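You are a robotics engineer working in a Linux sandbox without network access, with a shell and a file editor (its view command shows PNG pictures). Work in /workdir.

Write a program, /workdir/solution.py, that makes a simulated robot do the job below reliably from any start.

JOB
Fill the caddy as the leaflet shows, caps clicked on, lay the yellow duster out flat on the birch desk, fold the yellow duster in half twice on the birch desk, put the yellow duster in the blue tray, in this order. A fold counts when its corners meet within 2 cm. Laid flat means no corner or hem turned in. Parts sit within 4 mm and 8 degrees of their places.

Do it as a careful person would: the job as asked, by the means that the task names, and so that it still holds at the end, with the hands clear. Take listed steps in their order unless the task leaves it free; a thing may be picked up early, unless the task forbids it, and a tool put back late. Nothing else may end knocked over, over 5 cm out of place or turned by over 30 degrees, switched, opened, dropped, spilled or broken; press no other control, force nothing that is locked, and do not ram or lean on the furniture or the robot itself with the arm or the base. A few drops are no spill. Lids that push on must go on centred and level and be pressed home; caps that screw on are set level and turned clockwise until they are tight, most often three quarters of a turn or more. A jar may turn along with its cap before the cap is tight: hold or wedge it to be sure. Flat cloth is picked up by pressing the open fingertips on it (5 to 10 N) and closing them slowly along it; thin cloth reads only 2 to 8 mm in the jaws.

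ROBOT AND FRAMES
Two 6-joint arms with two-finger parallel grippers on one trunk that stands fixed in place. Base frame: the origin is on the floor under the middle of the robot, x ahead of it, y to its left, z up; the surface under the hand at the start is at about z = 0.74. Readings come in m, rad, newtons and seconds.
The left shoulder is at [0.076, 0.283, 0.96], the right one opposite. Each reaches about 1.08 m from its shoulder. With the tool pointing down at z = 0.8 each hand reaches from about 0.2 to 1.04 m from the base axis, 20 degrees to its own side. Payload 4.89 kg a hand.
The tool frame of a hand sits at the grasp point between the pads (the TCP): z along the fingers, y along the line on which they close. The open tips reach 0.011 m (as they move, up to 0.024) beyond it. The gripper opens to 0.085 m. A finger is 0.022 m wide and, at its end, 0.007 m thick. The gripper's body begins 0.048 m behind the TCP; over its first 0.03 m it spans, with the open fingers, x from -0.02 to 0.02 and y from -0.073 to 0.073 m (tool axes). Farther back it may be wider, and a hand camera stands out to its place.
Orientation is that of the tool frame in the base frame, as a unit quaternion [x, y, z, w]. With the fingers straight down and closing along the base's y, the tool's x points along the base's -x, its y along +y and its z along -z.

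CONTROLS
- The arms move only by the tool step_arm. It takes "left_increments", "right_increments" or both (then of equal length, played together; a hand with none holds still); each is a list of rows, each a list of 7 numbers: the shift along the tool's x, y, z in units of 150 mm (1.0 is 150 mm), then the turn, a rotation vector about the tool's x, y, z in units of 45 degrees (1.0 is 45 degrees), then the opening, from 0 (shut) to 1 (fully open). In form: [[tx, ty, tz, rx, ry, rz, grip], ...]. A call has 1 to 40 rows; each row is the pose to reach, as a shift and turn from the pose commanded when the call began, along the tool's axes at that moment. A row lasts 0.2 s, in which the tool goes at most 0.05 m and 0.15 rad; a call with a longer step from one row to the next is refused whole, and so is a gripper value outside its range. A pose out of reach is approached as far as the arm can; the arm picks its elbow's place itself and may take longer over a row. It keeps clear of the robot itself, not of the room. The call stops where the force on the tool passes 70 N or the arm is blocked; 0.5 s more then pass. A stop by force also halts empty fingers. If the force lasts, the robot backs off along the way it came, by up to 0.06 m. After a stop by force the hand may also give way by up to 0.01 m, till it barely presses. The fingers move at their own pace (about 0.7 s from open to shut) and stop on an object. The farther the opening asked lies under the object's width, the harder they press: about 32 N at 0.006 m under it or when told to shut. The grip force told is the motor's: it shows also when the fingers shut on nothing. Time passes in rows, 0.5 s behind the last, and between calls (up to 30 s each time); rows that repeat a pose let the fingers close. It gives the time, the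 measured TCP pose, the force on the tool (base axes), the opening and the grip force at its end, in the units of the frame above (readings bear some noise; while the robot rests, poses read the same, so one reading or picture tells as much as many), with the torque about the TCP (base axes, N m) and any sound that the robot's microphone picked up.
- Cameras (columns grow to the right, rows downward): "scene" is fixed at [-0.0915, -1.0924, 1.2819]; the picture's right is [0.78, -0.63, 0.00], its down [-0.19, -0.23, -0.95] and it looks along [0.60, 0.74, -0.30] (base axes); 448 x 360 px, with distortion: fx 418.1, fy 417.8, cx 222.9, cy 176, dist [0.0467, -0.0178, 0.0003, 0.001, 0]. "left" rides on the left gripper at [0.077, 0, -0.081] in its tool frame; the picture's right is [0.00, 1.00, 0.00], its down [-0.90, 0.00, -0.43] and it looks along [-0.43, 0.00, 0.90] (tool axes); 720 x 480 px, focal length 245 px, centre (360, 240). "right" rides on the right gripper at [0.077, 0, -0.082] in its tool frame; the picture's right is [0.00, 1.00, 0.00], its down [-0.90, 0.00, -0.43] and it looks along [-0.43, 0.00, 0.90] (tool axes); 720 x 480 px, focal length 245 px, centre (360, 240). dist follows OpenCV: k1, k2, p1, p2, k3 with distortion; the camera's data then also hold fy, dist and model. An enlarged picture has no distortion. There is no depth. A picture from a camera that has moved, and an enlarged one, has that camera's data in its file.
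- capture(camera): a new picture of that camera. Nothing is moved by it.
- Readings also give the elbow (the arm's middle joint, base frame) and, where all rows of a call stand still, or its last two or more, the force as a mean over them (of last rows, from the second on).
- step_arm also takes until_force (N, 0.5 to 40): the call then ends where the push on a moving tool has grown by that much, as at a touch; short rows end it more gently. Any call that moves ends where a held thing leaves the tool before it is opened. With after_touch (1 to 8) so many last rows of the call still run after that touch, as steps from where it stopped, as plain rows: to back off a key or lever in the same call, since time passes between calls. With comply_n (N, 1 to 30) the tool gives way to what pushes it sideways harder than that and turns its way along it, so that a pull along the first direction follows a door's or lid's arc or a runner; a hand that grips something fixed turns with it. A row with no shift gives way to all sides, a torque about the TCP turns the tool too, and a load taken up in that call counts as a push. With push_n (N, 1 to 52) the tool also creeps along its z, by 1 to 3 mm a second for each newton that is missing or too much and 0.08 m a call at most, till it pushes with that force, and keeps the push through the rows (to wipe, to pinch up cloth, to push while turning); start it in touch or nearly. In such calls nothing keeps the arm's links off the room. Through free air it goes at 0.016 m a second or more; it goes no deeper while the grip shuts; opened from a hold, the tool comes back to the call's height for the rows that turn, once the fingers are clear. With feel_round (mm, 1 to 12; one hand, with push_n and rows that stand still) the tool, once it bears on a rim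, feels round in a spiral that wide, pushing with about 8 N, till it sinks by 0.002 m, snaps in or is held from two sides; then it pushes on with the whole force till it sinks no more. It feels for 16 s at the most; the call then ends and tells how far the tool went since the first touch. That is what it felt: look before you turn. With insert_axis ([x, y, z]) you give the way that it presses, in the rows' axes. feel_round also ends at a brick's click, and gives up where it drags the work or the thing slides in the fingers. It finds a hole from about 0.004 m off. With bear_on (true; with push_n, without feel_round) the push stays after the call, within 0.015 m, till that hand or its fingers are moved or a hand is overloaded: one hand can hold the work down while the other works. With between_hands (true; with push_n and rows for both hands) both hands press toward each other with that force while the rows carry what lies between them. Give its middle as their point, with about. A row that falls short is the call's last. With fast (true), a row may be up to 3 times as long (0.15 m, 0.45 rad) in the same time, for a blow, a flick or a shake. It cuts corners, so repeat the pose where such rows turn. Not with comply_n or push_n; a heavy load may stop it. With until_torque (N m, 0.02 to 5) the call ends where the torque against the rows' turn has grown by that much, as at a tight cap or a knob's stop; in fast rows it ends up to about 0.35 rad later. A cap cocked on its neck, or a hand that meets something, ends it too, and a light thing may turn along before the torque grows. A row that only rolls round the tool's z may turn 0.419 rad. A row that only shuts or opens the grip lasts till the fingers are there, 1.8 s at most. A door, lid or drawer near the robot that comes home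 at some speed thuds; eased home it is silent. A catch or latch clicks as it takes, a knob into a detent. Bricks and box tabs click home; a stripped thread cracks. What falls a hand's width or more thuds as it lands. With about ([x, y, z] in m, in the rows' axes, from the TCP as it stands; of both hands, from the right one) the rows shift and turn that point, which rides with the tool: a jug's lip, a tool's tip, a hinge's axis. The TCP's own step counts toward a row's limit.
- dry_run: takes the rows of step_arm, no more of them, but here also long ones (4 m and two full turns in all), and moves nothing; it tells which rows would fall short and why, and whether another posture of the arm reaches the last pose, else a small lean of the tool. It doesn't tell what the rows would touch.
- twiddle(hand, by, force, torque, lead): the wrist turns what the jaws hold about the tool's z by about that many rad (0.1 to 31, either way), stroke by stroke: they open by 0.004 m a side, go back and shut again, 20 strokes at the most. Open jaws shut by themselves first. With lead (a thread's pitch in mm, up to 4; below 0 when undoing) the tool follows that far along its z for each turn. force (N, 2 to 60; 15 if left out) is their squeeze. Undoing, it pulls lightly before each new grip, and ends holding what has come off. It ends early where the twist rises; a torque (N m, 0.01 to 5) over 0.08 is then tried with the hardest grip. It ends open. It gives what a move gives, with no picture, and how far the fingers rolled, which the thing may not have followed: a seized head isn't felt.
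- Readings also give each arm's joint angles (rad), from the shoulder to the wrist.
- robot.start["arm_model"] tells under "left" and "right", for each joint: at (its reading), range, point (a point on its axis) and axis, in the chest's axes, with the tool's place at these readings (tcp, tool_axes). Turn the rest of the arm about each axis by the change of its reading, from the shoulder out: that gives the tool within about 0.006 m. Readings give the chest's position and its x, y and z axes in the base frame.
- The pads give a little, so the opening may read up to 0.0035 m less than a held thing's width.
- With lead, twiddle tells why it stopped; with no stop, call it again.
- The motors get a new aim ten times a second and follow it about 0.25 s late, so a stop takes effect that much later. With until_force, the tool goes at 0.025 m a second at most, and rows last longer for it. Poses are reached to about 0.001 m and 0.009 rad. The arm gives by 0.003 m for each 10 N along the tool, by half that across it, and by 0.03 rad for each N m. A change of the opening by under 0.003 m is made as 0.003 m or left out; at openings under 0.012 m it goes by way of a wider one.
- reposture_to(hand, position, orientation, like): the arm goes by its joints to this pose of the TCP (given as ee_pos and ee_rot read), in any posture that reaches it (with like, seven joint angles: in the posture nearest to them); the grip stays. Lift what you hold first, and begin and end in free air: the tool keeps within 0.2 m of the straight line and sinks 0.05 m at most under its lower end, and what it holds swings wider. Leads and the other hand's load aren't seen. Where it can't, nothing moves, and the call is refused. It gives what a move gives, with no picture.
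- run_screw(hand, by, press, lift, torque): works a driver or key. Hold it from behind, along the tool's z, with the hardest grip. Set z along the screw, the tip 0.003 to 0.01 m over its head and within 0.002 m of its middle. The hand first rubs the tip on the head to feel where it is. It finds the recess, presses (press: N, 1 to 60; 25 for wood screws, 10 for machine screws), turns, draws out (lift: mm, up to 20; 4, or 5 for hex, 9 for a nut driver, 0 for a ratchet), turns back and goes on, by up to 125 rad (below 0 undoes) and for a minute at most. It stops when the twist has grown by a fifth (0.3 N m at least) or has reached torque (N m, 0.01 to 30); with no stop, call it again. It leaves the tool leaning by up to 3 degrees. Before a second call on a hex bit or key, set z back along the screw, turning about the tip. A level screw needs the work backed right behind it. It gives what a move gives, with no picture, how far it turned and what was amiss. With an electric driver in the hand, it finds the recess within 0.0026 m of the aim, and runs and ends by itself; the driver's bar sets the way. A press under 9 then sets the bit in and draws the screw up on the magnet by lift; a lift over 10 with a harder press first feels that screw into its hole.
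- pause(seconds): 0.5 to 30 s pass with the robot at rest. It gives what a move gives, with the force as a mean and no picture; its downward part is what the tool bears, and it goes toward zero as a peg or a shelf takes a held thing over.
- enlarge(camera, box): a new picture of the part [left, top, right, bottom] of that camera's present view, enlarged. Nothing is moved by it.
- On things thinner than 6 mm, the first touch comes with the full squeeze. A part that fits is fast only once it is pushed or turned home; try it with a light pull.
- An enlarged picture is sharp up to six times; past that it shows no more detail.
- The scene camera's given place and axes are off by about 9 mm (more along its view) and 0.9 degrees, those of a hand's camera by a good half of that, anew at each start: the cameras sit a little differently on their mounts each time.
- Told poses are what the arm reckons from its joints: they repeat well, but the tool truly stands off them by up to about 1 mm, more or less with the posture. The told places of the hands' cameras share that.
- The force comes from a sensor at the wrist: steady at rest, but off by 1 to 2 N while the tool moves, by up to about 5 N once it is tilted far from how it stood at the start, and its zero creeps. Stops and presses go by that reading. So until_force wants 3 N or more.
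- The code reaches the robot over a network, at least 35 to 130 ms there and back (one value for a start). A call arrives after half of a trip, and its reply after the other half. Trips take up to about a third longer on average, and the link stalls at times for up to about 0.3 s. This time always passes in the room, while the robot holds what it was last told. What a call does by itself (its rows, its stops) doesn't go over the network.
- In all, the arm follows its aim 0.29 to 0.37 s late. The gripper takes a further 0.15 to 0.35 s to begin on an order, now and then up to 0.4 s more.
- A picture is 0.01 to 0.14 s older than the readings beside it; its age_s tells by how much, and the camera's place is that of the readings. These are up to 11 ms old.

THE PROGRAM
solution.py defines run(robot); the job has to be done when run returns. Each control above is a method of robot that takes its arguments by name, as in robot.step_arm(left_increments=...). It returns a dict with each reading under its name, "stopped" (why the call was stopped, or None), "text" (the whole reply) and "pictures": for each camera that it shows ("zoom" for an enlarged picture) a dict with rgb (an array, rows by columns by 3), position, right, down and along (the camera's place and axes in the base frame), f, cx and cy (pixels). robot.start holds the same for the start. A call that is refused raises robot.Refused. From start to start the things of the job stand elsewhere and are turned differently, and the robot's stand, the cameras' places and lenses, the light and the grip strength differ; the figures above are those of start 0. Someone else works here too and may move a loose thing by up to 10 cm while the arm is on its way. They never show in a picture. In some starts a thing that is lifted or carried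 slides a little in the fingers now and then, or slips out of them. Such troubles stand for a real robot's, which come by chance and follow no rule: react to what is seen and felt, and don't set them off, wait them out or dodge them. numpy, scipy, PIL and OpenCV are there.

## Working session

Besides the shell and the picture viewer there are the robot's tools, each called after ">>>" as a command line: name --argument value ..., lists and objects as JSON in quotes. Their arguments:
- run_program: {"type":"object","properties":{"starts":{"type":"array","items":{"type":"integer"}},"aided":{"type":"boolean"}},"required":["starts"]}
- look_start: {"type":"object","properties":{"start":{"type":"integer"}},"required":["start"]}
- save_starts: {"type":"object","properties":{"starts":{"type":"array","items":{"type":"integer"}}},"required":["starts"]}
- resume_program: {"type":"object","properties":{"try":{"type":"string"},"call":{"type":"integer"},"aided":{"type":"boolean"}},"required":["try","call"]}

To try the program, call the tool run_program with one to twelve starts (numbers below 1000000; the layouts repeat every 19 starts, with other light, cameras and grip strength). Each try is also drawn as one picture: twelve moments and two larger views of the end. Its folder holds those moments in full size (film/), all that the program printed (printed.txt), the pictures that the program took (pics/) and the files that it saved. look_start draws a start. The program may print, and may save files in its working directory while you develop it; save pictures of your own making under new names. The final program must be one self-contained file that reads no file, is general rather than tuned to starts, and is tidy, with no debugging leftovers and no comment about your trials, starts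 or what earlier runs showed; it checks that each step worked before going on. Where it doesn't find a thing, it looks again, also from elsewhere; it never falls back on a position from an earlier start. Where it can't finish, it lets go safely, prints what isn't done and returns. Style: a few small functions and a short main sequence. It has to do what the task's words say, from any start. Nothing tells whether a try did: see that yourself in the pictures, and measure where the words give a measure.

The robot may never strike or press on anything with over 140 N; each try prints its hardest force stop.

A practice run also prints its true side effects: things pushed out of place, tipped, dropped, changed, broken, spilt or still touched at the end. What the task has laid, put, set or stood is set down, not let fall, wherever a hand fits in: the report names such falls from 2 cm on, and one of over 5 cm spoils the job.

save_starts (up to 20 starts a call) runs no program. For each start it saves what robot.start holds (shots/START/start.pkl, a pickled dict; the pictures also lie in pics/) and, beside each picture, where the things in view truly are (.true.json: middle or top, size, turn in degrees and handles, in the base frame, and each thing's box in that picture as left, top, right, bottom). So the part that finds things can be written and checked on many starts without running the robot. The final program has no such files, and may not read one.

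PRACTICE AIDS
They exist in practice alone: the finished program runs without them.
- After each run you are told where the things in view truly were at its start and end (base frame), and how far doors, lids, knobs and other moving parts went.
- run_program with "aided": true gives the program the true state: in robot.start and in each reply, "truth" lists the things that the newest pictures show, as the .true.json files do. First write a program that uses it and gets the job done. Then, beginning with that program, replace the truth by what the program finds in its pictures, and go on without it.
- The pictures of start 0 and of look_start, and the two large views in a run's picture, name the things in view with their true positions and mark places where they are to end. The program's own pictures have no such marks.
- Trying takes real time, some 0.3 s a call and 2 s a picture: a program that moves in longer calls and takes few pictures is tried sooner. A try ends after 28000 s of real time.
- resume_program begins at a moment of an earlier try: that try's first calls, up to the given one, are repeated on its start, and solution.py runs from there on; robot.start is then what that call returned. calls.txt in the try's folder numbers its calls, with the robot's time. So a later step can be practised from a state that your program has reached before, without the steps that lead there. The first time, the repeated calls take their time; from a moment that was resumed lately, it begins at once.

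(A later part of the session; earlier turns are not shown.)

```bash
cd /workdir; for d in runs/038_start* runs/039_start{16,19,20}; do if grep -q "GAPS 0.175" $d/log.txt; then echo == $d; grep -E "^(GAPS|EDGE|STATE|LEAN|RUMPLED)" $d/log.txt | cut -c1-210; fi; done
```

```text
== runs/038_start0
GAPS 0.35 0.35 [351, 353, 352, 349, 498, 495] 0.99 0.749 [[0.457, -0.018, 0.741], [0.808, -0.028, 0.749], [0.819, 0.325, 0.743], [0.467, 0.331, 0.745]]
EDGE [0.079, 0.091] 0.031 -0.029 -0.034
GAPS 0.35 0.35 [348, 351, 354, 347, 495, 494] 0.98 0.752 [[0.383, -0.048, 0.729], [0.731, -0.045, 0.752], [0.73, 0.306, 0.743], [0.376, 0.299, 0.736]]
EDGE [0.001, 0.001] 0.001 0.008 -0.001
LEAN left 0.55
LEAN right 0.95
STATE under [[379, -47, 11], [731, -45, 12], [730, 306, 3], [376, 297, 12]] 498 [(0.0701, 0.1), (0.0703, 0.0)]
STATE gripped [[378, -47, 13], [731, -45, 12], [730, 306, 3], [375, 293, 10]] 499 [(0.0019, 31.7), (0.0016, 32.0)]
STATE laid [[705, -41, 57], [729, -44, 12], [733, 305, 2], [710, 286, 62]] 351 [(0.0016, 31.6), (0.0016, 31.7)]
GAPS 0.175 0.35 [7, 351, 10, 345, 351, 345] 0.5 0.755 [[0.722, -0.045, 0.75], [0.729, -0.045, 0.753], [0.733, 0.306, 0.742], [0.725, 0.3, 0.743]]
GAPS 0.35 0.175 [9, 347, 10, 342, 349, 340] 0.5 0.755 [[0.452, 0.048, 0.749], [0.454, 0.04, 0.753], [0.801, 0.052, 0.742], [0.794, 0.06, 0.744]]
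EDGE [0.073, 0.066] 0.006 0.025 0.025
GAPS 0.35 0.175 [8, 355, 10, 346, 353, 348] 0.51 0.754 [[0.38, 0.043, 0.738], [0.378, 0.035, 0.74], [0.733, 0.039, 0.743], [0.726, 0.047, 0.744]]
EDGE [0.006, 0.002] 0.001 0.005 0.005
GAPS 0.35 0.175 [9, 354, 10, 344, 351, 347] 0.51 0.754 [[0.379, 0.043, 0.733], [0.376, 0.034, 0.735], [0.73, 0.039, 0.743], [0.723, 0.047, 0.744]]
EDGE [0.003, -0.002] -0.0 0.008 0.008
LEAN left 1.05
LEAN right 1.05
STATE under [[377, 46, 16], [378, 39, 20], [730, 39, 3], [723, 47, 4]] 353 [(0.0703, 0.1), (0.0708, 0.2)]
STATE gripped [[376, 45, 15], [376, 45, 13], [730, 39, 3], [723, 47, 4]] 354 [(0.01, 31.3), (0.0032, 31.5)]
STATE laid [[706, 46, 55], [710, 49, 58], [730, 39, 3], [723, 47, 4]] 59 [(0.0029, 7.9), (0.0024, 31.6)]
GAPS 0.175 0.175 [3, 6, 9, 7, 3, 7] 0.26 0.768 [[0.728, 0.04, 0.744], [0.725, 0.039, 0.745], [0.73, 0.039, 0.741], [0.724, 0.046, 0.743]]
GAPS 0.175 0.175 [2, 6, 10, 7, 4, 7] 0.26 0.767 [[0.464, 0.052, 0.744], [0.463, 0.054, 0.745], [0.463, 0.049, 0.741], [0.47, 0.056, 0.743]]
EDGE [0.087, 0.095] 0.016 -0.067 -0.067
GAPS 0.175 0.175 [2, 8, 9, 7, 6, 8] 0.26 0.767 [[0.38, 0.036, 0.741], [0.378, 0.038, 0.741], [0.381, 0.033, 0.735], [0.386, 0.04, 0.74]]
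EDGE [0.004, -0.002] 0.0 -0.001 -0.001
STATE under [[382, 39, 21], [380, 41, 21], [381, 36, 19], [387, 43, 16]] 10 [(0.0852, 0.1), (0.0703, 0.1)]
STATE gripped [[382, 35, 22], [379, 36, 23], [381, 35, 20], [388, 40, 18]] 11 [(0.0852, 0.0), (0.0043, 31.5)]
GAPS tray [5, 11, 12, 4, 8, 7] 0.26 0.771 [[0.674, -0.298, 0.748], [0.669, -0.3, 0.75], [0.678, -0.305, 0.745], [0.672, -0.294, 0.747]]
== runs/038_start12
GAPS 0.35 0.35 [344, 349, 353, 351, 499, 489] 0.97 0.75 [[0.451, -0.068, 0.744], [0.463, 0.276, 0.741], [0.813, 0.276, 0.741], [0.802, -0.077, 0.741]]
EDGE [0.076, 0.086] 0.035 -0.01 -0.029
GAPS 0.35 0.35 [342, 352, 348, 353, 497, 488] 0.97 0.749 [[0.377, -0.101, 0.739], [0.379, 0.241, 0.734], [0.731, 0.249, 0.741], [0.73, -0.099, 0.741]]
EDGE [0.001, 0.003] 0.002 0.018 -0.005
LEAN left 0.65
LEAN right 0.95
GAPS 0.35 0.35 [342, 352, 348, 353, 497, 488] 0.97 0.749 [[0.377, -0.101, 0.739], [0.379, 0.241, 0.734], [0.731, 0.249, 0.741], [0.73, -0.099, 0.741]]
EDGE [0.001, 0.003] -0.003 0.018 -0.004
LEAN left 0.65
LEAN right 0.95
STATE under [[379, -98, 17], [380, 239, 14], [731, 249, 1], [730, -99, 1]] 495 [(0.07, 0.0), (0.07, 0.0)]
STATE gripped [[381, -101, 16], [380, 241, 14], [731, 249, 1], [730, -99, 1]] 495 [(0.0016, 24.0), (0.002, 22.8)]
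STATE laid [[708, -96, 58], [714, 241, 65], [737, 249, 1], [727, -98, 2]] 351 [(0.0016, 23.7), (0.002, 23.4)]
GAPS 0.175 0.35 [351, 8, 347, 2, 348, 350] 0.5 0.753 [[0.729, -0.1, 0.743], [0.733, 0.251, 0.746], [0.739, 0.248, 0.741], [0.728, -0.099, 0.741]]
GAPS 0.35 0.175 [326, 7, 324, 2, 324, 326] 0.48 0.765 [[0.477, -0.032, 0.743], [0.8, 0.014, 0.746], [0.799, 0.008, 0.741], [0.477, -0.032, 0.741]]
EDGE [0.09, 0.06] -0.005 0.105 0.105
GAPS 0.35 0.175 [349, 7, 351, 2, 350, 351] 0.5 0.751 [[0.389, -0.027, 0.741], [0.737, 0.01, 0.746], [0.738, 0.004, 0.741], [0.388, -0.027, 0.739]]
EDGE [0.027, -0.006] -0.007 0.086 0.086
GAPS 0.35 0.175 [338, 7, 340, 4, 339, 338] 0.48 0.75 [[0.384, -0.019, 0.718], [0.721, -0.002, 0.746], [0.723, -0.007, 0.741], [0.384, -0.019, 0.714]]
EDGE [0.009, -0.016] -0.006 0.036 0.036
GAPS 0.35 0.175 [338, 7, 340, 3, 339, 338] 0.48 0.751 [[0.384, -0.014, 0.718], [0.721, -0.002, 0.746], [0.723, -0.007, 0.741], [0.384, -0.015, 0.715]]
EDGE [0.01, -0.016] 0.002 0.023 0.023
GAPS 0.35 0.175 [339, 7, 341, 4, 340, 339] 0.48 0.751 [[0.383, -0.017, 0.719], [0.721, -0.002, 0.746], [0.723, -0.007, 0.741], [0.383, -0.016, 0.715]]
EDGE [0.01, -0.016] -0.005 0.031 0.031
GAPS 0.35 0.175 [339, 7, 341, 3, 340, 339] 0.48 0.751 [[0.383, -0.015, 0.718], [0.721, -0.002, 0.746], [0.723, -0.007, 0.741], [0.383, -0.015, 0.715]]
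EDGE [0.009, -0.016] 0.002 0.024 0.024
GAPS 0.35 0.175 [340, 7, 342, 3, 341, 340] 0.48 0.751 [[0.382, -0.017, 0.719], [0.721, -0.002, 0.746], [0.723, -0.007, 0.741], [0.382, -0.016, 0.716]]
EDGE [0.01, -0.016] -0.005 0.03 0.03
LEAN left 1.05
LEAN right 1.05
== runs/038_start14
GAPS 0.35 0.35 [349, 348, 356, 351, 505, 487] 0.98 0.749 [[0.782, 0.283, 0.741], [0.777, -0.066, 0.741], [0.429, -0.079, 0.744], [0.431, 0.277, 0.746]]
EDGE [0.053, 0.049] 0.025 0.033 0.011
GAPS 0.35 0.35 [347, 350, 354, 352, 504, 487] 0.97 0.749 [[0.735, 0.256, 0.741], [0.729, -0.091, 0.741], [0.379, -0.101, 0.733], [0.383, 0.253, 0.737]]
EDGE [0.003, 0.002] 0.001 0.021 0.003
LEAN left 1.05
LEAN right 0.95
STATE under [[735, 256, 1], [729, -91, 1], [378, -98, 15], [383, 250, 13]] 503 [(0.0703, 0.0), (0.07, 0.1)]
STATE gripped [[734, 257, 1], [729, -91, 1], [378, -97, 15], [382, 249, 11]] 502 [(0.002, 28.7), (0.002, 28.6)]
STATE laid [[738, 257, 1], [729, -91, 1], [710, -85, 59], [711, 253, 54]] 349 [(0.0017, 29.2), (0.0017, 28.7)]
GAPS 0.175 0.35 [348, 5, 350, 14, 352, 346] 0.52 0.755 [[0.738, 0.257, 0.741], [0.729, -0.091, 0.741], [0.725, -0.095, 0.741], [0.724, 0.255, 0.743]]
GAPS 0.35 0.175 [280, 5, 283, 14, 284, 278] 0.45 0.78 [[0.805, 0.014, 0.741], [0.531, -0.046, 0.741], [0.526, -0.044, 0.741], [0.8, 0.027, 0.743]]
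== runs/038_start18
GAPS 0.35 0.35 [350, 355, 354, 350, 499, 496] 0.98 0.751 [[0.46, -0.182, 0.741], [0.81, -0.183, 0.745], [0.813, 0.172, 0.743], [0.459, 0.168, 0.746]]
EDGE [0.085, 0.081] 0.0 0.01 0.013
GAPS 0.35 0.35 [346, 354, 354, 348, 495, 496] 0.98 0.747 [[0.381, -0.181, 0.726], [0.727, -0.188, 0.745], [0.734, 0.166, 0.743], [0.38, 0.167, 0.746]]
EDGE [0.003, -0.001] -0.0 0.0 0.01
LEAN left 0.75
LEAN right 0.95
GAPS 0.35 0.35 [346, 354, 354, 348, 495, 496] 0.98 0.747 [[0.381, -0.181, 0.726], [0.727, -0.188, 0.745], [0.734, 0.166, 0.743], [0.38, 0.167, 0.746]]
EDGE [0.003, 0.002] 0.0 -0.006 0.004
LEAN left 0.75
LEAN right 0.95
STATE under [[379, -181, 14], [727, -188, 5], [734, 166, 3], [383, 164, 19]] 497 [(0.0703, 0.0), (0.0699, 0.0)]
STATE gripped [[377, -179, 15], [727, -188, 5], [734, 166, 3], [383, 166, 16]] 497 [(0.0015, 41.4), (0.0015, 40.7)]
STATE laid [[713, -181, 61], [727, -187, 5], [734, 167, 2], [712, 161, 66]] 354 [(0.0015, 41.2), (0.0015, 40.5)]
GAPS 0.175 0.35 [2, 354, 2, 353, 355, 352] 0.51 0.754 [[0.73, -0.189, 0.744], [0.728, -0.188, 0.743], [0.736, 0.166, 0.741], [0.736, 0.164, 0.743]]
GAPS 0.35 0.175 [2, 348, 2, 346, 348, 346] 0.5 0.752 [[0.457, -0.099, 0.745], [0.457, -0.097, 0.744], [0.805, -0.076, 0.741], [0.803, -0.076, 0.743]]
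EDGE [0.077, 0.065] -0.004 0.054 0.054
GAPS 0.35 0.175 [2, 355, 3, 352, 355, 352] 0.51 0.749 [[0.381, -0.093, 0.739], [0.381, -0.091, 0.737], [0.736, -0.093, 0.741], [0.733, -0.093, 0.743]]
EDGE [0.007, 0.007] 0.001 -0.004 -0.004
GAPS 0.35 0.175 [2, 352, 3, 350, 353, 349] 0.5 0.749 [[0.378, -0.094, 0.732], [0.379, -0.092, 0.731], [0.731, -0.093, 0.741], [0.728, -0.093, 0.743]]
EDGE [0.002, 0.002] 0.001 -0.004 -0.004
LEAN left 1.05
LEAN right 1.05
STATE under [[376, -91, 17], [377, -90, 15], [731, -93, 1], [728, -93, 3]] 355 [(0.0703, 0.1), (0.0707, 0.1)]
STATE gripped [[376, -91, 19], [377, -87, 15], [731, -93, 1], [728, -93, 3]] 355 [(0.0023, 40.8), (0.0023, 41.1)]
STATE laid [[714, -94, 62], [718, -87, 63], [731, -94, 1], [729, -93, 3]] 64 [(0.0023, 40.6), (0.0023, 40.4)]
GAPS 0.175 0.175 [4, 5, 2, 7, 5, 5] 0.26 0.757 [[0.736, -0.095, 0.744], [0.733, -0.092, 0.746], [0.731, -0.094, 0.741], [0.729, -0.094, 0.743]]
GAPS 0.175 0.175 [5, 4, 2, 7, 6, 4] 0.26 0.756 [[0.461, -0.078, 0.744], [0.465, -0.075, 0.745], [0.463, -0.073, 0.741], [0.463, -0.071, 0.743]]
EDGE [0.088, 0.097] 0.021 -0.047 -0.047
GAPS 0.175 0.175 [6, 8, 3, 7, 7, 6] 0.25 0.756 [[0.376, -0.1, 0.732], [0.378, -0.096, 0.736], [0.379, -0.095, 0.728], [0.378, -0.093, 0.73]]
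EDGE [0.001, -0.001] -0.006 0.006 0.006
STATE under [[374, -98, 18], [376, -94, 18], [376, -92, 13], [374, -91, 14]] 8 [(0.0851, 0.2), (0.0703, 0.1)]
STATE gripped [[374, -100, 22], [376, -97, 21], [375, -94, 16], [375, -94, 17]] 9 [(0.0851, 0.0), (0.0049, 40.7)]
GAPS tray [6, 8, 4, 4, 4, 4] 0.26 0.762 [[0.739, -0.453, 0.748], [0.733, -0.452, 0.75], [0.739, -0.456, 0.745], [0.735, -0.454, 0.747]]
== runs/038_start4
GAPS 0.35 0.35 [341, 344, 356, 345, 501, 478] 0.98 0.751 [[0.462, 0.246, 0.747], [0.466, -0.095, 0.741], [0.81, -0.115, 0.741], [0.807, 0.241, 0.745]]
EDGE [0.083, 0.081] -0.003 -0.033 0.005
GAPS 0.35 0.35 [333, 338, 356, 348, 500, 472] 0.97 0.748 [[0.383, 0.247, 0.731], [0.392, -0.086, 0.728], [0.729, -0.114, 0.741], [0.731, 0.242, 0.746]]
EDGE [0.003, 0.005] 0.004 -0.036 -0.008
LEAN left 0.85
LEAN right 0.95
STATE under [[386, 244, 20], [392, -86, 6], [729, -114, 1], [731, 242, 6]] 496 [(0.0704, 0.0), (0.0704, 0.0)]
STATE gripped [[381, 241, 14], [390, -86, 5], [729, -114, 1], [731, 242, 6]] 497 [(0.0016, 34.7), (0.0016, 32.8)]
STATE laid [[713, 231, 60], [707, -100, 49], [729, -114, 1], [731, 242, 6]] 356 [(0.0016, 35.2), (0.0016, 32.9)]
GAPS 0.175 0.35 [344, 20, 355, 5, 352, 347] 0.51 0.753 [[0.736, 0.239, 0.744], [0.717, -0.105, 0.753], [0.732, -0.113, 0.741], [0.732, 0.242, 0.742]]
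GAPS 0.35 0.175 [339, 21, 350, 6, 346, 343] 0.5 0.752 [[0.798, 0.0, 0.744], [0.459, 0.009, 0.752], [0.452, -0.008, 0.741], [0.802, 0.005, 0.742]]
EDGE [0.074, 0.064] 0.006 0.027 0.027
GAPS 0.35 0.175 [346, 24, 352, 5, 348, 350] 0.49 0.752 [[0.732, -0.013, 0.744], [0.386, 0.004, 0.748], [0.384, -0.013, 0.73], [0.736, -0.009, 0.743]]
EDGE [0.007, 0.003] -0.001 0.009 0.009
GAPS 0.35 0.175 [346, 24, 347, 5, 343, 350] 0.5 0.752 [[0.726, -0.015, 0.744], [0.38, 0.005, 0.741], [0.383, -0.012, 0.723], [0.73, -0.011, 0.743]]
EDGE [0.002, -0.001] 0.004 0.002 0.002
LEAN left 1.05
LEAN right 1.05
STATE under [[726, -15, 4], [382, 9, 15], [375, -9, 13], [730, -11, 2]] 355 [(0.0704, 0.1), (0.0708, 0.1)]
STATE gripped [[726, -16, 4], [384, 5, 8], [376, -9, 15], [730, -11, 3]] 354 [(0.0032, 34.4), (0.0028, 34.6)]
STATE laid [[726, -16, 4], [705, 6, 48], [713, -6, 62], [730, -11, 2]] 63 [(0.0024, 34.6), (0.0024, 34.6)]
GAPS 0.175 0.175 [12, 14, 13, 5, 11, 8] 0.26 0.758 [[0.726, -0.016, 0.744], [0.727, -0.004, 0.745], [0.725, -0.014, 0.755], [0.73, -0.012, 0.743]]
GAPS 0.175 0.175 [12, 14, 14, 6, 11, 9] 0.26 0.758 [[0.457, 0.005, 0.744], [0.469, 0.004, 0.745], [0.459, 0.008, 0.755], [0.461, 0.001, 0.742]]
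EDGE [0.086, 0.093] 0.02 -0.047 -0.047
GAPS 0.175 0.175 [13, 13, 14, 5, 13, 10] 0.25 0.758 [[0.374, -0.012, 0.731], [0.385, -0.014, 0.738], [0.373, -0.012, 0.744], [0.377, -0.016, 0.731]]
EDGE [-0.0, -0.0] 0.002 -0.003 -0.003
STATE under [[372, -10, 15], [382, -13, 17], [375, -7, 25], [375, -13, 15]] 12 [(0.0852, 0.0), (0.0704, 0.0)]
STATE gripped [[371, -11, 15], [381, -16, 18], [374, -12, 19], [374, -11, 13]] 12 [(0.0852, 0.1), (0.0064, 9.2)]
GAPS tray [12, 12, 13, 3, 11, 11] 0.26 0.761 [[0.67, -0.381, 0.749], [0.672, -0.369, 0.749], [0.665, -0.375, 0.757], [0.672, -0.38, 0.747]]
== runs/038_start7
GAPS 0.35 0.35 [334, 346, 349, 337, 473, 492] 0.98 0.755 [[0.831, -0.103, 0.741], [0.497, -0.116, 0.741], [0.495, 0.23, 0.742], [0.844, 0.234, 0.741]]
EDGE [0.069, 0.064] -0.001 0.001 0.014
GAPS 0.35 0.35 [348, 344, 349, 348, 492, 490] 0.97 0.748 [[0.782, -0.116, 0.741], [0.434, -0.113, 0.73], [0.433, 0.231, 0.737], [0.782, 0.232, 0.741]]
EDGE [0.007, 0.001] -0.0 -0.008 0.017
GAPS 0.35 0.35 [345, 344, 349, 350, 492, 489] 0.98 0.748 [[0.777, -0.119, 0.741], [0.432, -0.112, 0.723], [0.432, 0.232, 0.735], [0.781, 0.231, 0.741]]
EDGE [0.002, -0.001] 0.001 -0.016 0.01
LEAN left 0.95
LEAN right 0.95
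STATE under [[777, -119, 1], [427, -110, 13], [433, 231, 12], [781, 231, 1]] 492 [(0.0699, 0.0), (0.0705, 0.2)]
STATE gripped [[776, -118, 1], [426, -110, 13], [432, 230, 10], [774, 232, 1]] 489 [(0.0017, 23.2), (0.0017, 28.9)]
STATE laid [[776, -117, 1], [758, -114, 60], [753, 224, 56], [774, 232, 1]] 351 [(0.0017, 23.4), (0.0017, 28.4)]
GAPS 0.175 0.35 [9, 349, 10, 349, 348, 350] 0.51 0.755 [[0.778, -0.116, 0.741], [0.771, -0.117, 0.748], [0.768, 0.232, 0.749], [0.774, 0.233, 0.741]]
GAPS 0.35 0.175 [10, 345, 10, 344, 343, 346] 0.5 0.755 [[0.488, -0.018, 0.741], [0.486, -0.01, 0.748], [0.831, -0.013, 0.749], [0.832, -0.019, 0.741]]
EDGE [0.057, 0.052] 0.01 -0.006 -0.006
GAPS 0.35 0.175 [17, 350, 10, 342, 340, 352] 0.5 0.755 [[0.442, -0.027, 0.727], [0.432, -0.02, 0.74], [0.782, -0.017, 0.749], [0.784, -0.024, 0.741]]
EDGE [0.007, 0.001] -0.001 0.014 0.014
GAPS 0.35 0.175 [17, 350, 10, 340, 338, 352] 0.5 0.754 [[0.44, -0.026, 0.725], [0.428, -0.019, 0.736], [0.778, -0.018, 0.749], [0.78, -0.025, 0.741]]
EDGE [0.002, -0.002] -0.0 0.008 0.008
LEAN left 1.05
LEAN right 1.05
STATE under [[431, -26, 14], [428, -17, 13], [778, -18, 9], [780, -25, 1]] 352 [(0.0705, 0.0), (0.0708, 0.0)]
STATE gripped [[429, -23, 15], [427, -17, 13], [777, -17, 9], [779, -23, 1]] 352 [(0.0029, 28.9), (0.0032, 29.4)]
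STATE laid [[762, -19, 61], [761, -15, 56], [776, -17, 9], [778, -23, 1]] 62 [(0.0029, 29.0), (0.0023, 28.9)]
GAPS 0.175 0.175 [14, 4, 7, 16, 18, 6] 0.26 0.767 [[0.771, -0.029, 0.755], [0.777, -0.02, 0.746], [0.777, -0.017, 0.743], [0.779, -0.024, 0.742]]
GAPS 0.175 0.175 [14, 3, 7, 14, 16, 4] 0.26 0.766 [[0.494, -0.007, 0.754], [0.503, -0.013, 0.745], [0.506, -0.013, 0.744], [0.499, -0.015, 0.743]]
EDGE [0.069, 0.08] 0.014 -0.039 -0.039
GAPS 0.175 0.175 [13, 3, 9, 13, 16, 7] 0.26 0.766 [[0.421, -0.02, 0.746], [0.432, -0.025, 0.741], [0.435, -0.025, 0.74], [0.427, -0.026, 0.736]]
EDGE [0.0, 0.001] 0.002 -0.002 -0.002
STATE under [[424, -15, 27], [433, -22, 21], [436, -22, 18], [428, -23, 18]] 17 [(0.0853, 0.0), (0.0705, 0.0)]
STATE gripped [[422, -22, 21], [433, -26, 20], [436, -25, 18], [429, -23, 17]] 15 [(0.0853, 0.0), (0.0049, 29.2)]
GAPS tray [15, 5, 9, 18, 18, 9] 0.26 0.772 [[0.743, -0.408, 0.762], [0.753, -0.401, 0.753], [0.753, -0.4, 0.748], [0.753, -0.409, 0.747]]
== runs/039_start16
GAPS 0.35 0.35 [353, 353, 351, 344, 504, 486] 0.99 0.749 [[0.819, 0.179, 0.747], [0.466, 0.186, 0.744], [0.452, -0.167, 0.743], [0.803, -0.165, 0.741]]
EDGE [0.026, 0.039] 0.023 -0.017 -0.037
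GAPS 0.35 0.35 [354, 352, 351, 342, 504, 485] 0.98 0.749 [[0.781, 0.169, 0.747], [0.427, 0.162, 0.74], [0.427, -0.19, 0.738], [0.778, -0.173, 0.741]]
EDGE [0.001, 0.0] 0.0 0.024 0.003
LEAN left 1.05
LEAN right 0.95
STATE under [[781, 169, 7], [429, 160, 16], [428, -187, 13], [778, -173, 1]] 501 [(0.07, 0.2), (0.0705, 0.0)]
STATE gripped [[781, 169, 7], [428, 163, 14], [429, -188, 15], [778, -173, 1]] 501 [(0.002, 38.1), (0.002, 37.9)]
STATE laid [[786, 169, 6], [759, 164, 59], [754, -174, 59], [777, -173, 1]] 349 [(0.0015, 37.8), (0.0015, 37.6)]
GAPS 0.175 0.35 [21, 351, 12, 342, 352, 341] 0.49 0.77 [[0.786, 0.169, 0.747], [0.765, 0.168, 0.743], [0.771, -0.183, 0.741], [0.778, -0.173, 0.741]]
GAPS 0.35 0.175 [18, 352, 12, 345, 355, 342] 0.5 0.756 [[0.835, -0.094, 0.747], [0.832, -0.076, 0.743], [0.48, -0.083, 0.741], [0.49, -0.091, 0.741]]
EDGE [0.054, 0.051] 0.012 -0.01 -0.01
GAPS 0.35 0.175 [19, 353, 12, 349, 358, 344] 0.5 0.756 [[0.788, -0.102, 0.747], [0.783, -0.084, 0.743], [0.43, -0.095, 0.736], [0.439, -0.103, 0.738]]
EDGE [0.006, -0.0] -0.001 0.004 0.004
LEAN left 1.05
LEAN right 1.05
STATE under [[788, -102, 7], [783, -84, 3], [430, -95, 11], [441, -102, 13]] 358 [(0.0705, 0.1), (0.0705, 0.0)]
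STATE gripped [[788, -102, 7], [783, -84, 3], [429, -93, 14], [440, -101, 16]] 359 [(0.0085, 38.0), (0.0032, 37.7)]
STATE laid [[788, -102, 7], [784, -84, 3], [766, -93, 55], [759, -101, 56]] 61 [(0.0027, 15.9), (0.0025, 37.7)]
GAPS 0.175 0.175 [17, 19, 10, 17, 8, 28] 0.26 0.776 [[0.788, -0.102, 0.746], [0.785, -0.085, 0.743], [0.78, -0.104, 0.746], [0.772, -0.11, 0.747]]
GAPS 0.175 0.175 [17, 19, 10, 17, 8, 27] 0.26 0.773 [[0.505, -0.097, 0.745], [0.522, -0.093, 0.743], [0.503, -0.089, 0.744], [0.497, -0.081, 0.746]]
EDGE [0.076, 0.076] 0.008 0.031 0.031
GAPS 0.175 0.175 [18, 19, 11, 19, 8, 28] 0.26 0.773 [[0.427, -0.106, 0.735], [0.444, -0.102, 0.742], [0.427, -0.097, 0.735], [0.419, -0.089, 0.738]]
EDGE [-0.002, 0.003] -0.001 -0.003 -0.003
STATE under [[427, -102, 18], [444, -100, 15], [425, -95, 15], [419, -87, 12]] 28 [(0.0853, 0.1), (0.0705, 0.1)]
STATE gripped [[428, -105, 20], [445, -103, 18], [426, -98, 18], [418, -92, 15]] 29 [(0.0853, 0.1), (0.0047, 37.7)]
GAPS tray [20, 16, 12, 19, 10, 27] 0.26 0.773 [[0.814, -0.474, 0.751], [0.807, -0.455, 0.747], [0.804, -0.471, 0.749], [0.795, -0.479, 0.753]]
== runs/039_start19
GAPS 0.35 0.35 [347, 349, 351, 323, 496, 472] 0.97 0.759 [[0.471, -0.032, 0.752], [0.818, -0.022, 0.747], [0.814, 0.327, 0.741], [0.464, 0.291, 0.741]]
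EDGE [0.087, 0.082] 0.009 0.045 0.015
GAPS 0.35 0.35 [353, 343, 333, 320, 498, 454] 0.97 0.757 [[0.382, -0.042, 0.738], [0.735, -0.033, 0.747], [0.735, 0.31, 0.741], [0.403, 0.278, 0.741]]
EDGE [0.003, 0.003] 0.002 0.022 -0.001
LEAN left 0.45
LEAN right 1.05
STATE under [[389, -37, 18], [735, -33, 7], [735, 310, 1], [402, 279, 1]] 490 [(0.0704, 0.0), (0.0704, 0.2)]
STATE gripped [[389, -43, 14], [735, -33, 7], [735, 310, 1], [403, 280, 2]] 494 [(0.0017, 32.5), (0.0017, 32.1)]
STATE laid [[704, -40, 52], [733, -33, 7], [741, 310, 1], [696, 293, 43]] 356 [(0.0017, 32.4), (0.0017, 32.0)]
GAPS 0.175 0.35 [13, 344, 31, 339, 352, 331] 0.5 0.758 [[0.725, -0.042, 0.742], [0.734, -0.034, 0.747], [0.741, 0.31, 0.741], [0.718, 0.297, 0.758]]
GAPS 0.35 0.175 [13, 347, 31, 341, 355, 333] 0.5 0.758 [[0.445, 0.053, 0.746], [0.453, 0.044, 0.751], [0.8, 0.045, 0.741], [0.786, 0.068, 0.758]]
EDGE [0.065, 0.065] 0.007 0.013 0.013
GAPS 0.35 0.175 [11, 350, 32, 341, 355, 336] 0.5 0.759 [[0.38, 0.044, 0.734], [0.385, 0.035, 0.738], [0.735, 0.036, 0.741], [0.72, 0.059, 0.759]]
EDGE [-0.0, -0.0] -0.0 0.01 0.01
LEAN left 1.05
LEAN right 1.05
STATE under [[379, 45, 11], [387, 39, 16], [735, 36, 1], [720, 59, 19]] 356 [(0.0704, 0.0), (0.0704, 0.1)]
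STATE gripped [[377, 47, 14], [387, 39, 16], [735, 36, 1], [720, 59, 19]] 358 [(0.0092, 31.9), (0.0031, 32.2)]
STATE laid [[710, 49, 55], [705, 41, 56], [734, 35, 1], [720, 59, 18]] 62 [(0.0027, 5.6), (0.0024, 29.4)]
GAPS 0.175 0.175 [13, 23, 28, 12, 28, 12] 0.25 0.771 [[0.729, 0.053, 0.762], [0.72, 0.045, 0.757], [0.734, 0.035, 0.741], [0.721, 0.057, 0.754]]
GAPS 0.175 0.175 [13, 21, 27, 12, 26, 14] 0.26 0.77 [[0.478, 0.049, 0.761], [0.469, 0.057, 0.755], [0.462, 0.042, 0.741], [0.483, 0.056, 0.752]]
EDGE [0.091, 0.087] 0.006 0.035 0.035
GAPS 0.175 0.175 [11, 27, 30, 11, 31, 14] 0.26 0.771 [[0.385, 0.042, 0.754], [0.377, 0.049, 0.749], [0.375, 0.036, 0.725], [0.391, 0.049, 0.748]]
EDGE [-0.003, -0.002] -0.001 0.008 0.008
STATE under [[390, 49, 31], [380, 54, 26], [373, 39, 18], [394, 52, 21]] 25 [(0.0847, 0.0), (0.0704, 0.0)]
STATE gripped [[388, 40, 19], [379, 45, 16], [371, 38, 16], [394, 48, 10]] 26 [(0.0847, 0.0), (0.0068, 8.9)]
GAPS tray [11, 21, 28, 10, 25, 12] 0.26 0.776 [[0.67, -0.291, 0.759], [0.662, -0.298, 0.754], [0.676, -0.311, 0.745], [0.664, -0.286, 0.752]]
== runs/039_start20
GAPS 0.35 0.35 [331, 338, 347, 349, 495, 469] 0.97 0.756 [[0.816, -0.024, 0.748], [0.791, 0.306, 0.756], [0.453, 0.313, 0.741], [0.467, -0.034, 0.746]]
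EDGE [0.04, 0.029] 0.027 0.014 0.03
GAPS 0.35 0.35 [333, 329, 341, 353, 486, 472] 0.98 0.756 [[0.778, -0.059, 0.748], [0.762, 0.274, 0.756], [0.435, 0.285, 0.72], [0.425, -0.056, 0.736]]
EDGE [0.003, -0.0] 0.002 -0.006 0.009
LEAN left 0.75
LEAN right 0.95
STATE under [[778, -59, 8], [762, 274, 16], [438, 285, 11], [428, -55, 16]] 484 [(0.0699, 0.0), (0.0699, 0.1)]
STATE gripped [[777, -59, 8], [762, 274, 16], [438, 283, 10], [427, -54, 13]] 482 [(0.0023, 40.8), (0.0016, 41.0)]
STATE laid [[777, -59, 8], [762, 274, 16], [746, 280, 51], [761, -55, 60]] 343 [(0.0016, 40.5), (0.0016, 40.9)]
GAPS 0.175 0.35 [335, 18, 338, 7, 344, 329] 0.5 0.772 [[0.777, -0.059, 0.746], [0.764, 0.276, 0.755], [0.765, 0.284, 0.772], [0.78, -0.053, 0.744]]
GAPS 0.35 0.175 [337, 18, 338, 7, 344, 331] 0.49 0.772 [[0.478, 0.041, 0.746], [0.815, 0.053, 0.755], [0.821, 0.051, 0.772], [0.484, 0.038, 0.744]]
EDGE [0.059, 0.051] 0.009 0.005 0.005
GAPS 0.35 0.175 [337, 18, 340, 7, 346, 331] 0.5 0.771 [[0.425, 0.031, 0.733], [0.762, 0.043, 0.754], [0.769, 0.04, 0.771], [0.431, 0.027, 0.735]]
EDGE [0.003, 0.002] 0.001 0.003 0.003
LEAN left 1.05
LEAN right 1.05
STATE under [[425, 35, 17], [763, 43, 14], [769, 40, 31], [431, 29, 17]] 344 [(0.0705, 0.1), (0.0705, 0.1)]
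STATE gripped [[426, 34, 15], [762, 43, 14], [769, 40, 31], [433, 27, 19]] 343 [(0.0023, 40.4), (0.0023, 40.9)]
STATE laid [[769, 38, 62], [763, 43, 14], [769, 40, 31], [759, 29, 58]] 49 [(0.0023, 41.3), (0.0023, 41.4)]
GAPS 0.175 0.175 [26, 20, 11, 5, 7, 28] 0.26 0.761 [[0.78, 0.025, 0.747], [0.764, 0.046, 0.743], [0.779, 0.032, 0.744], [0.777, 0.021, 0.748]]
GAPS 0.175 0.175 [25, 21, 11, 5, 6, 28] 0.26 0.76 [[0.501, 0.041, 0.747], [0.521, 0.057, 0.743], [0.507, 0.041, 0.745], [0.496, 0.044, 0.747]]
EDGE [0.075, 0.075] 0.012 0.004 0.004
GAPS 0.175 0.175 [26, 20, 12, 6, 8, 28] 0.26 0.76 [[0.426, 0.029, 0.743], [0.446, 0.046, 0.742], [0.433, 0.03, 0.739], [0.421, 0.033, 0.742]]
EDGE [0.003, 0.001] 0.001 -0.002 -0.002
STATE under [[427, 32, 21], [446, 47, 8], [433, 32, 17], [423, 35, 20]] 29 [(0.0853, 0.0), (0.0705, 0.1)]
STATE gripped [[425, 29, 23], [446, 46, 8], [432, 29, 18], [421, 32, 20]] 31 [(0.0853, 0.0), (0.0047, 40.8)]
GAPS tray [20, 18, 10, 3, 7, 21] 0.26 0.765 [[0.768, -0.328, 0.754], [0.756, -0.313, 0.747], [0.772, -0.322, 0.751], [0.767, -0.331, 0.753]]
```

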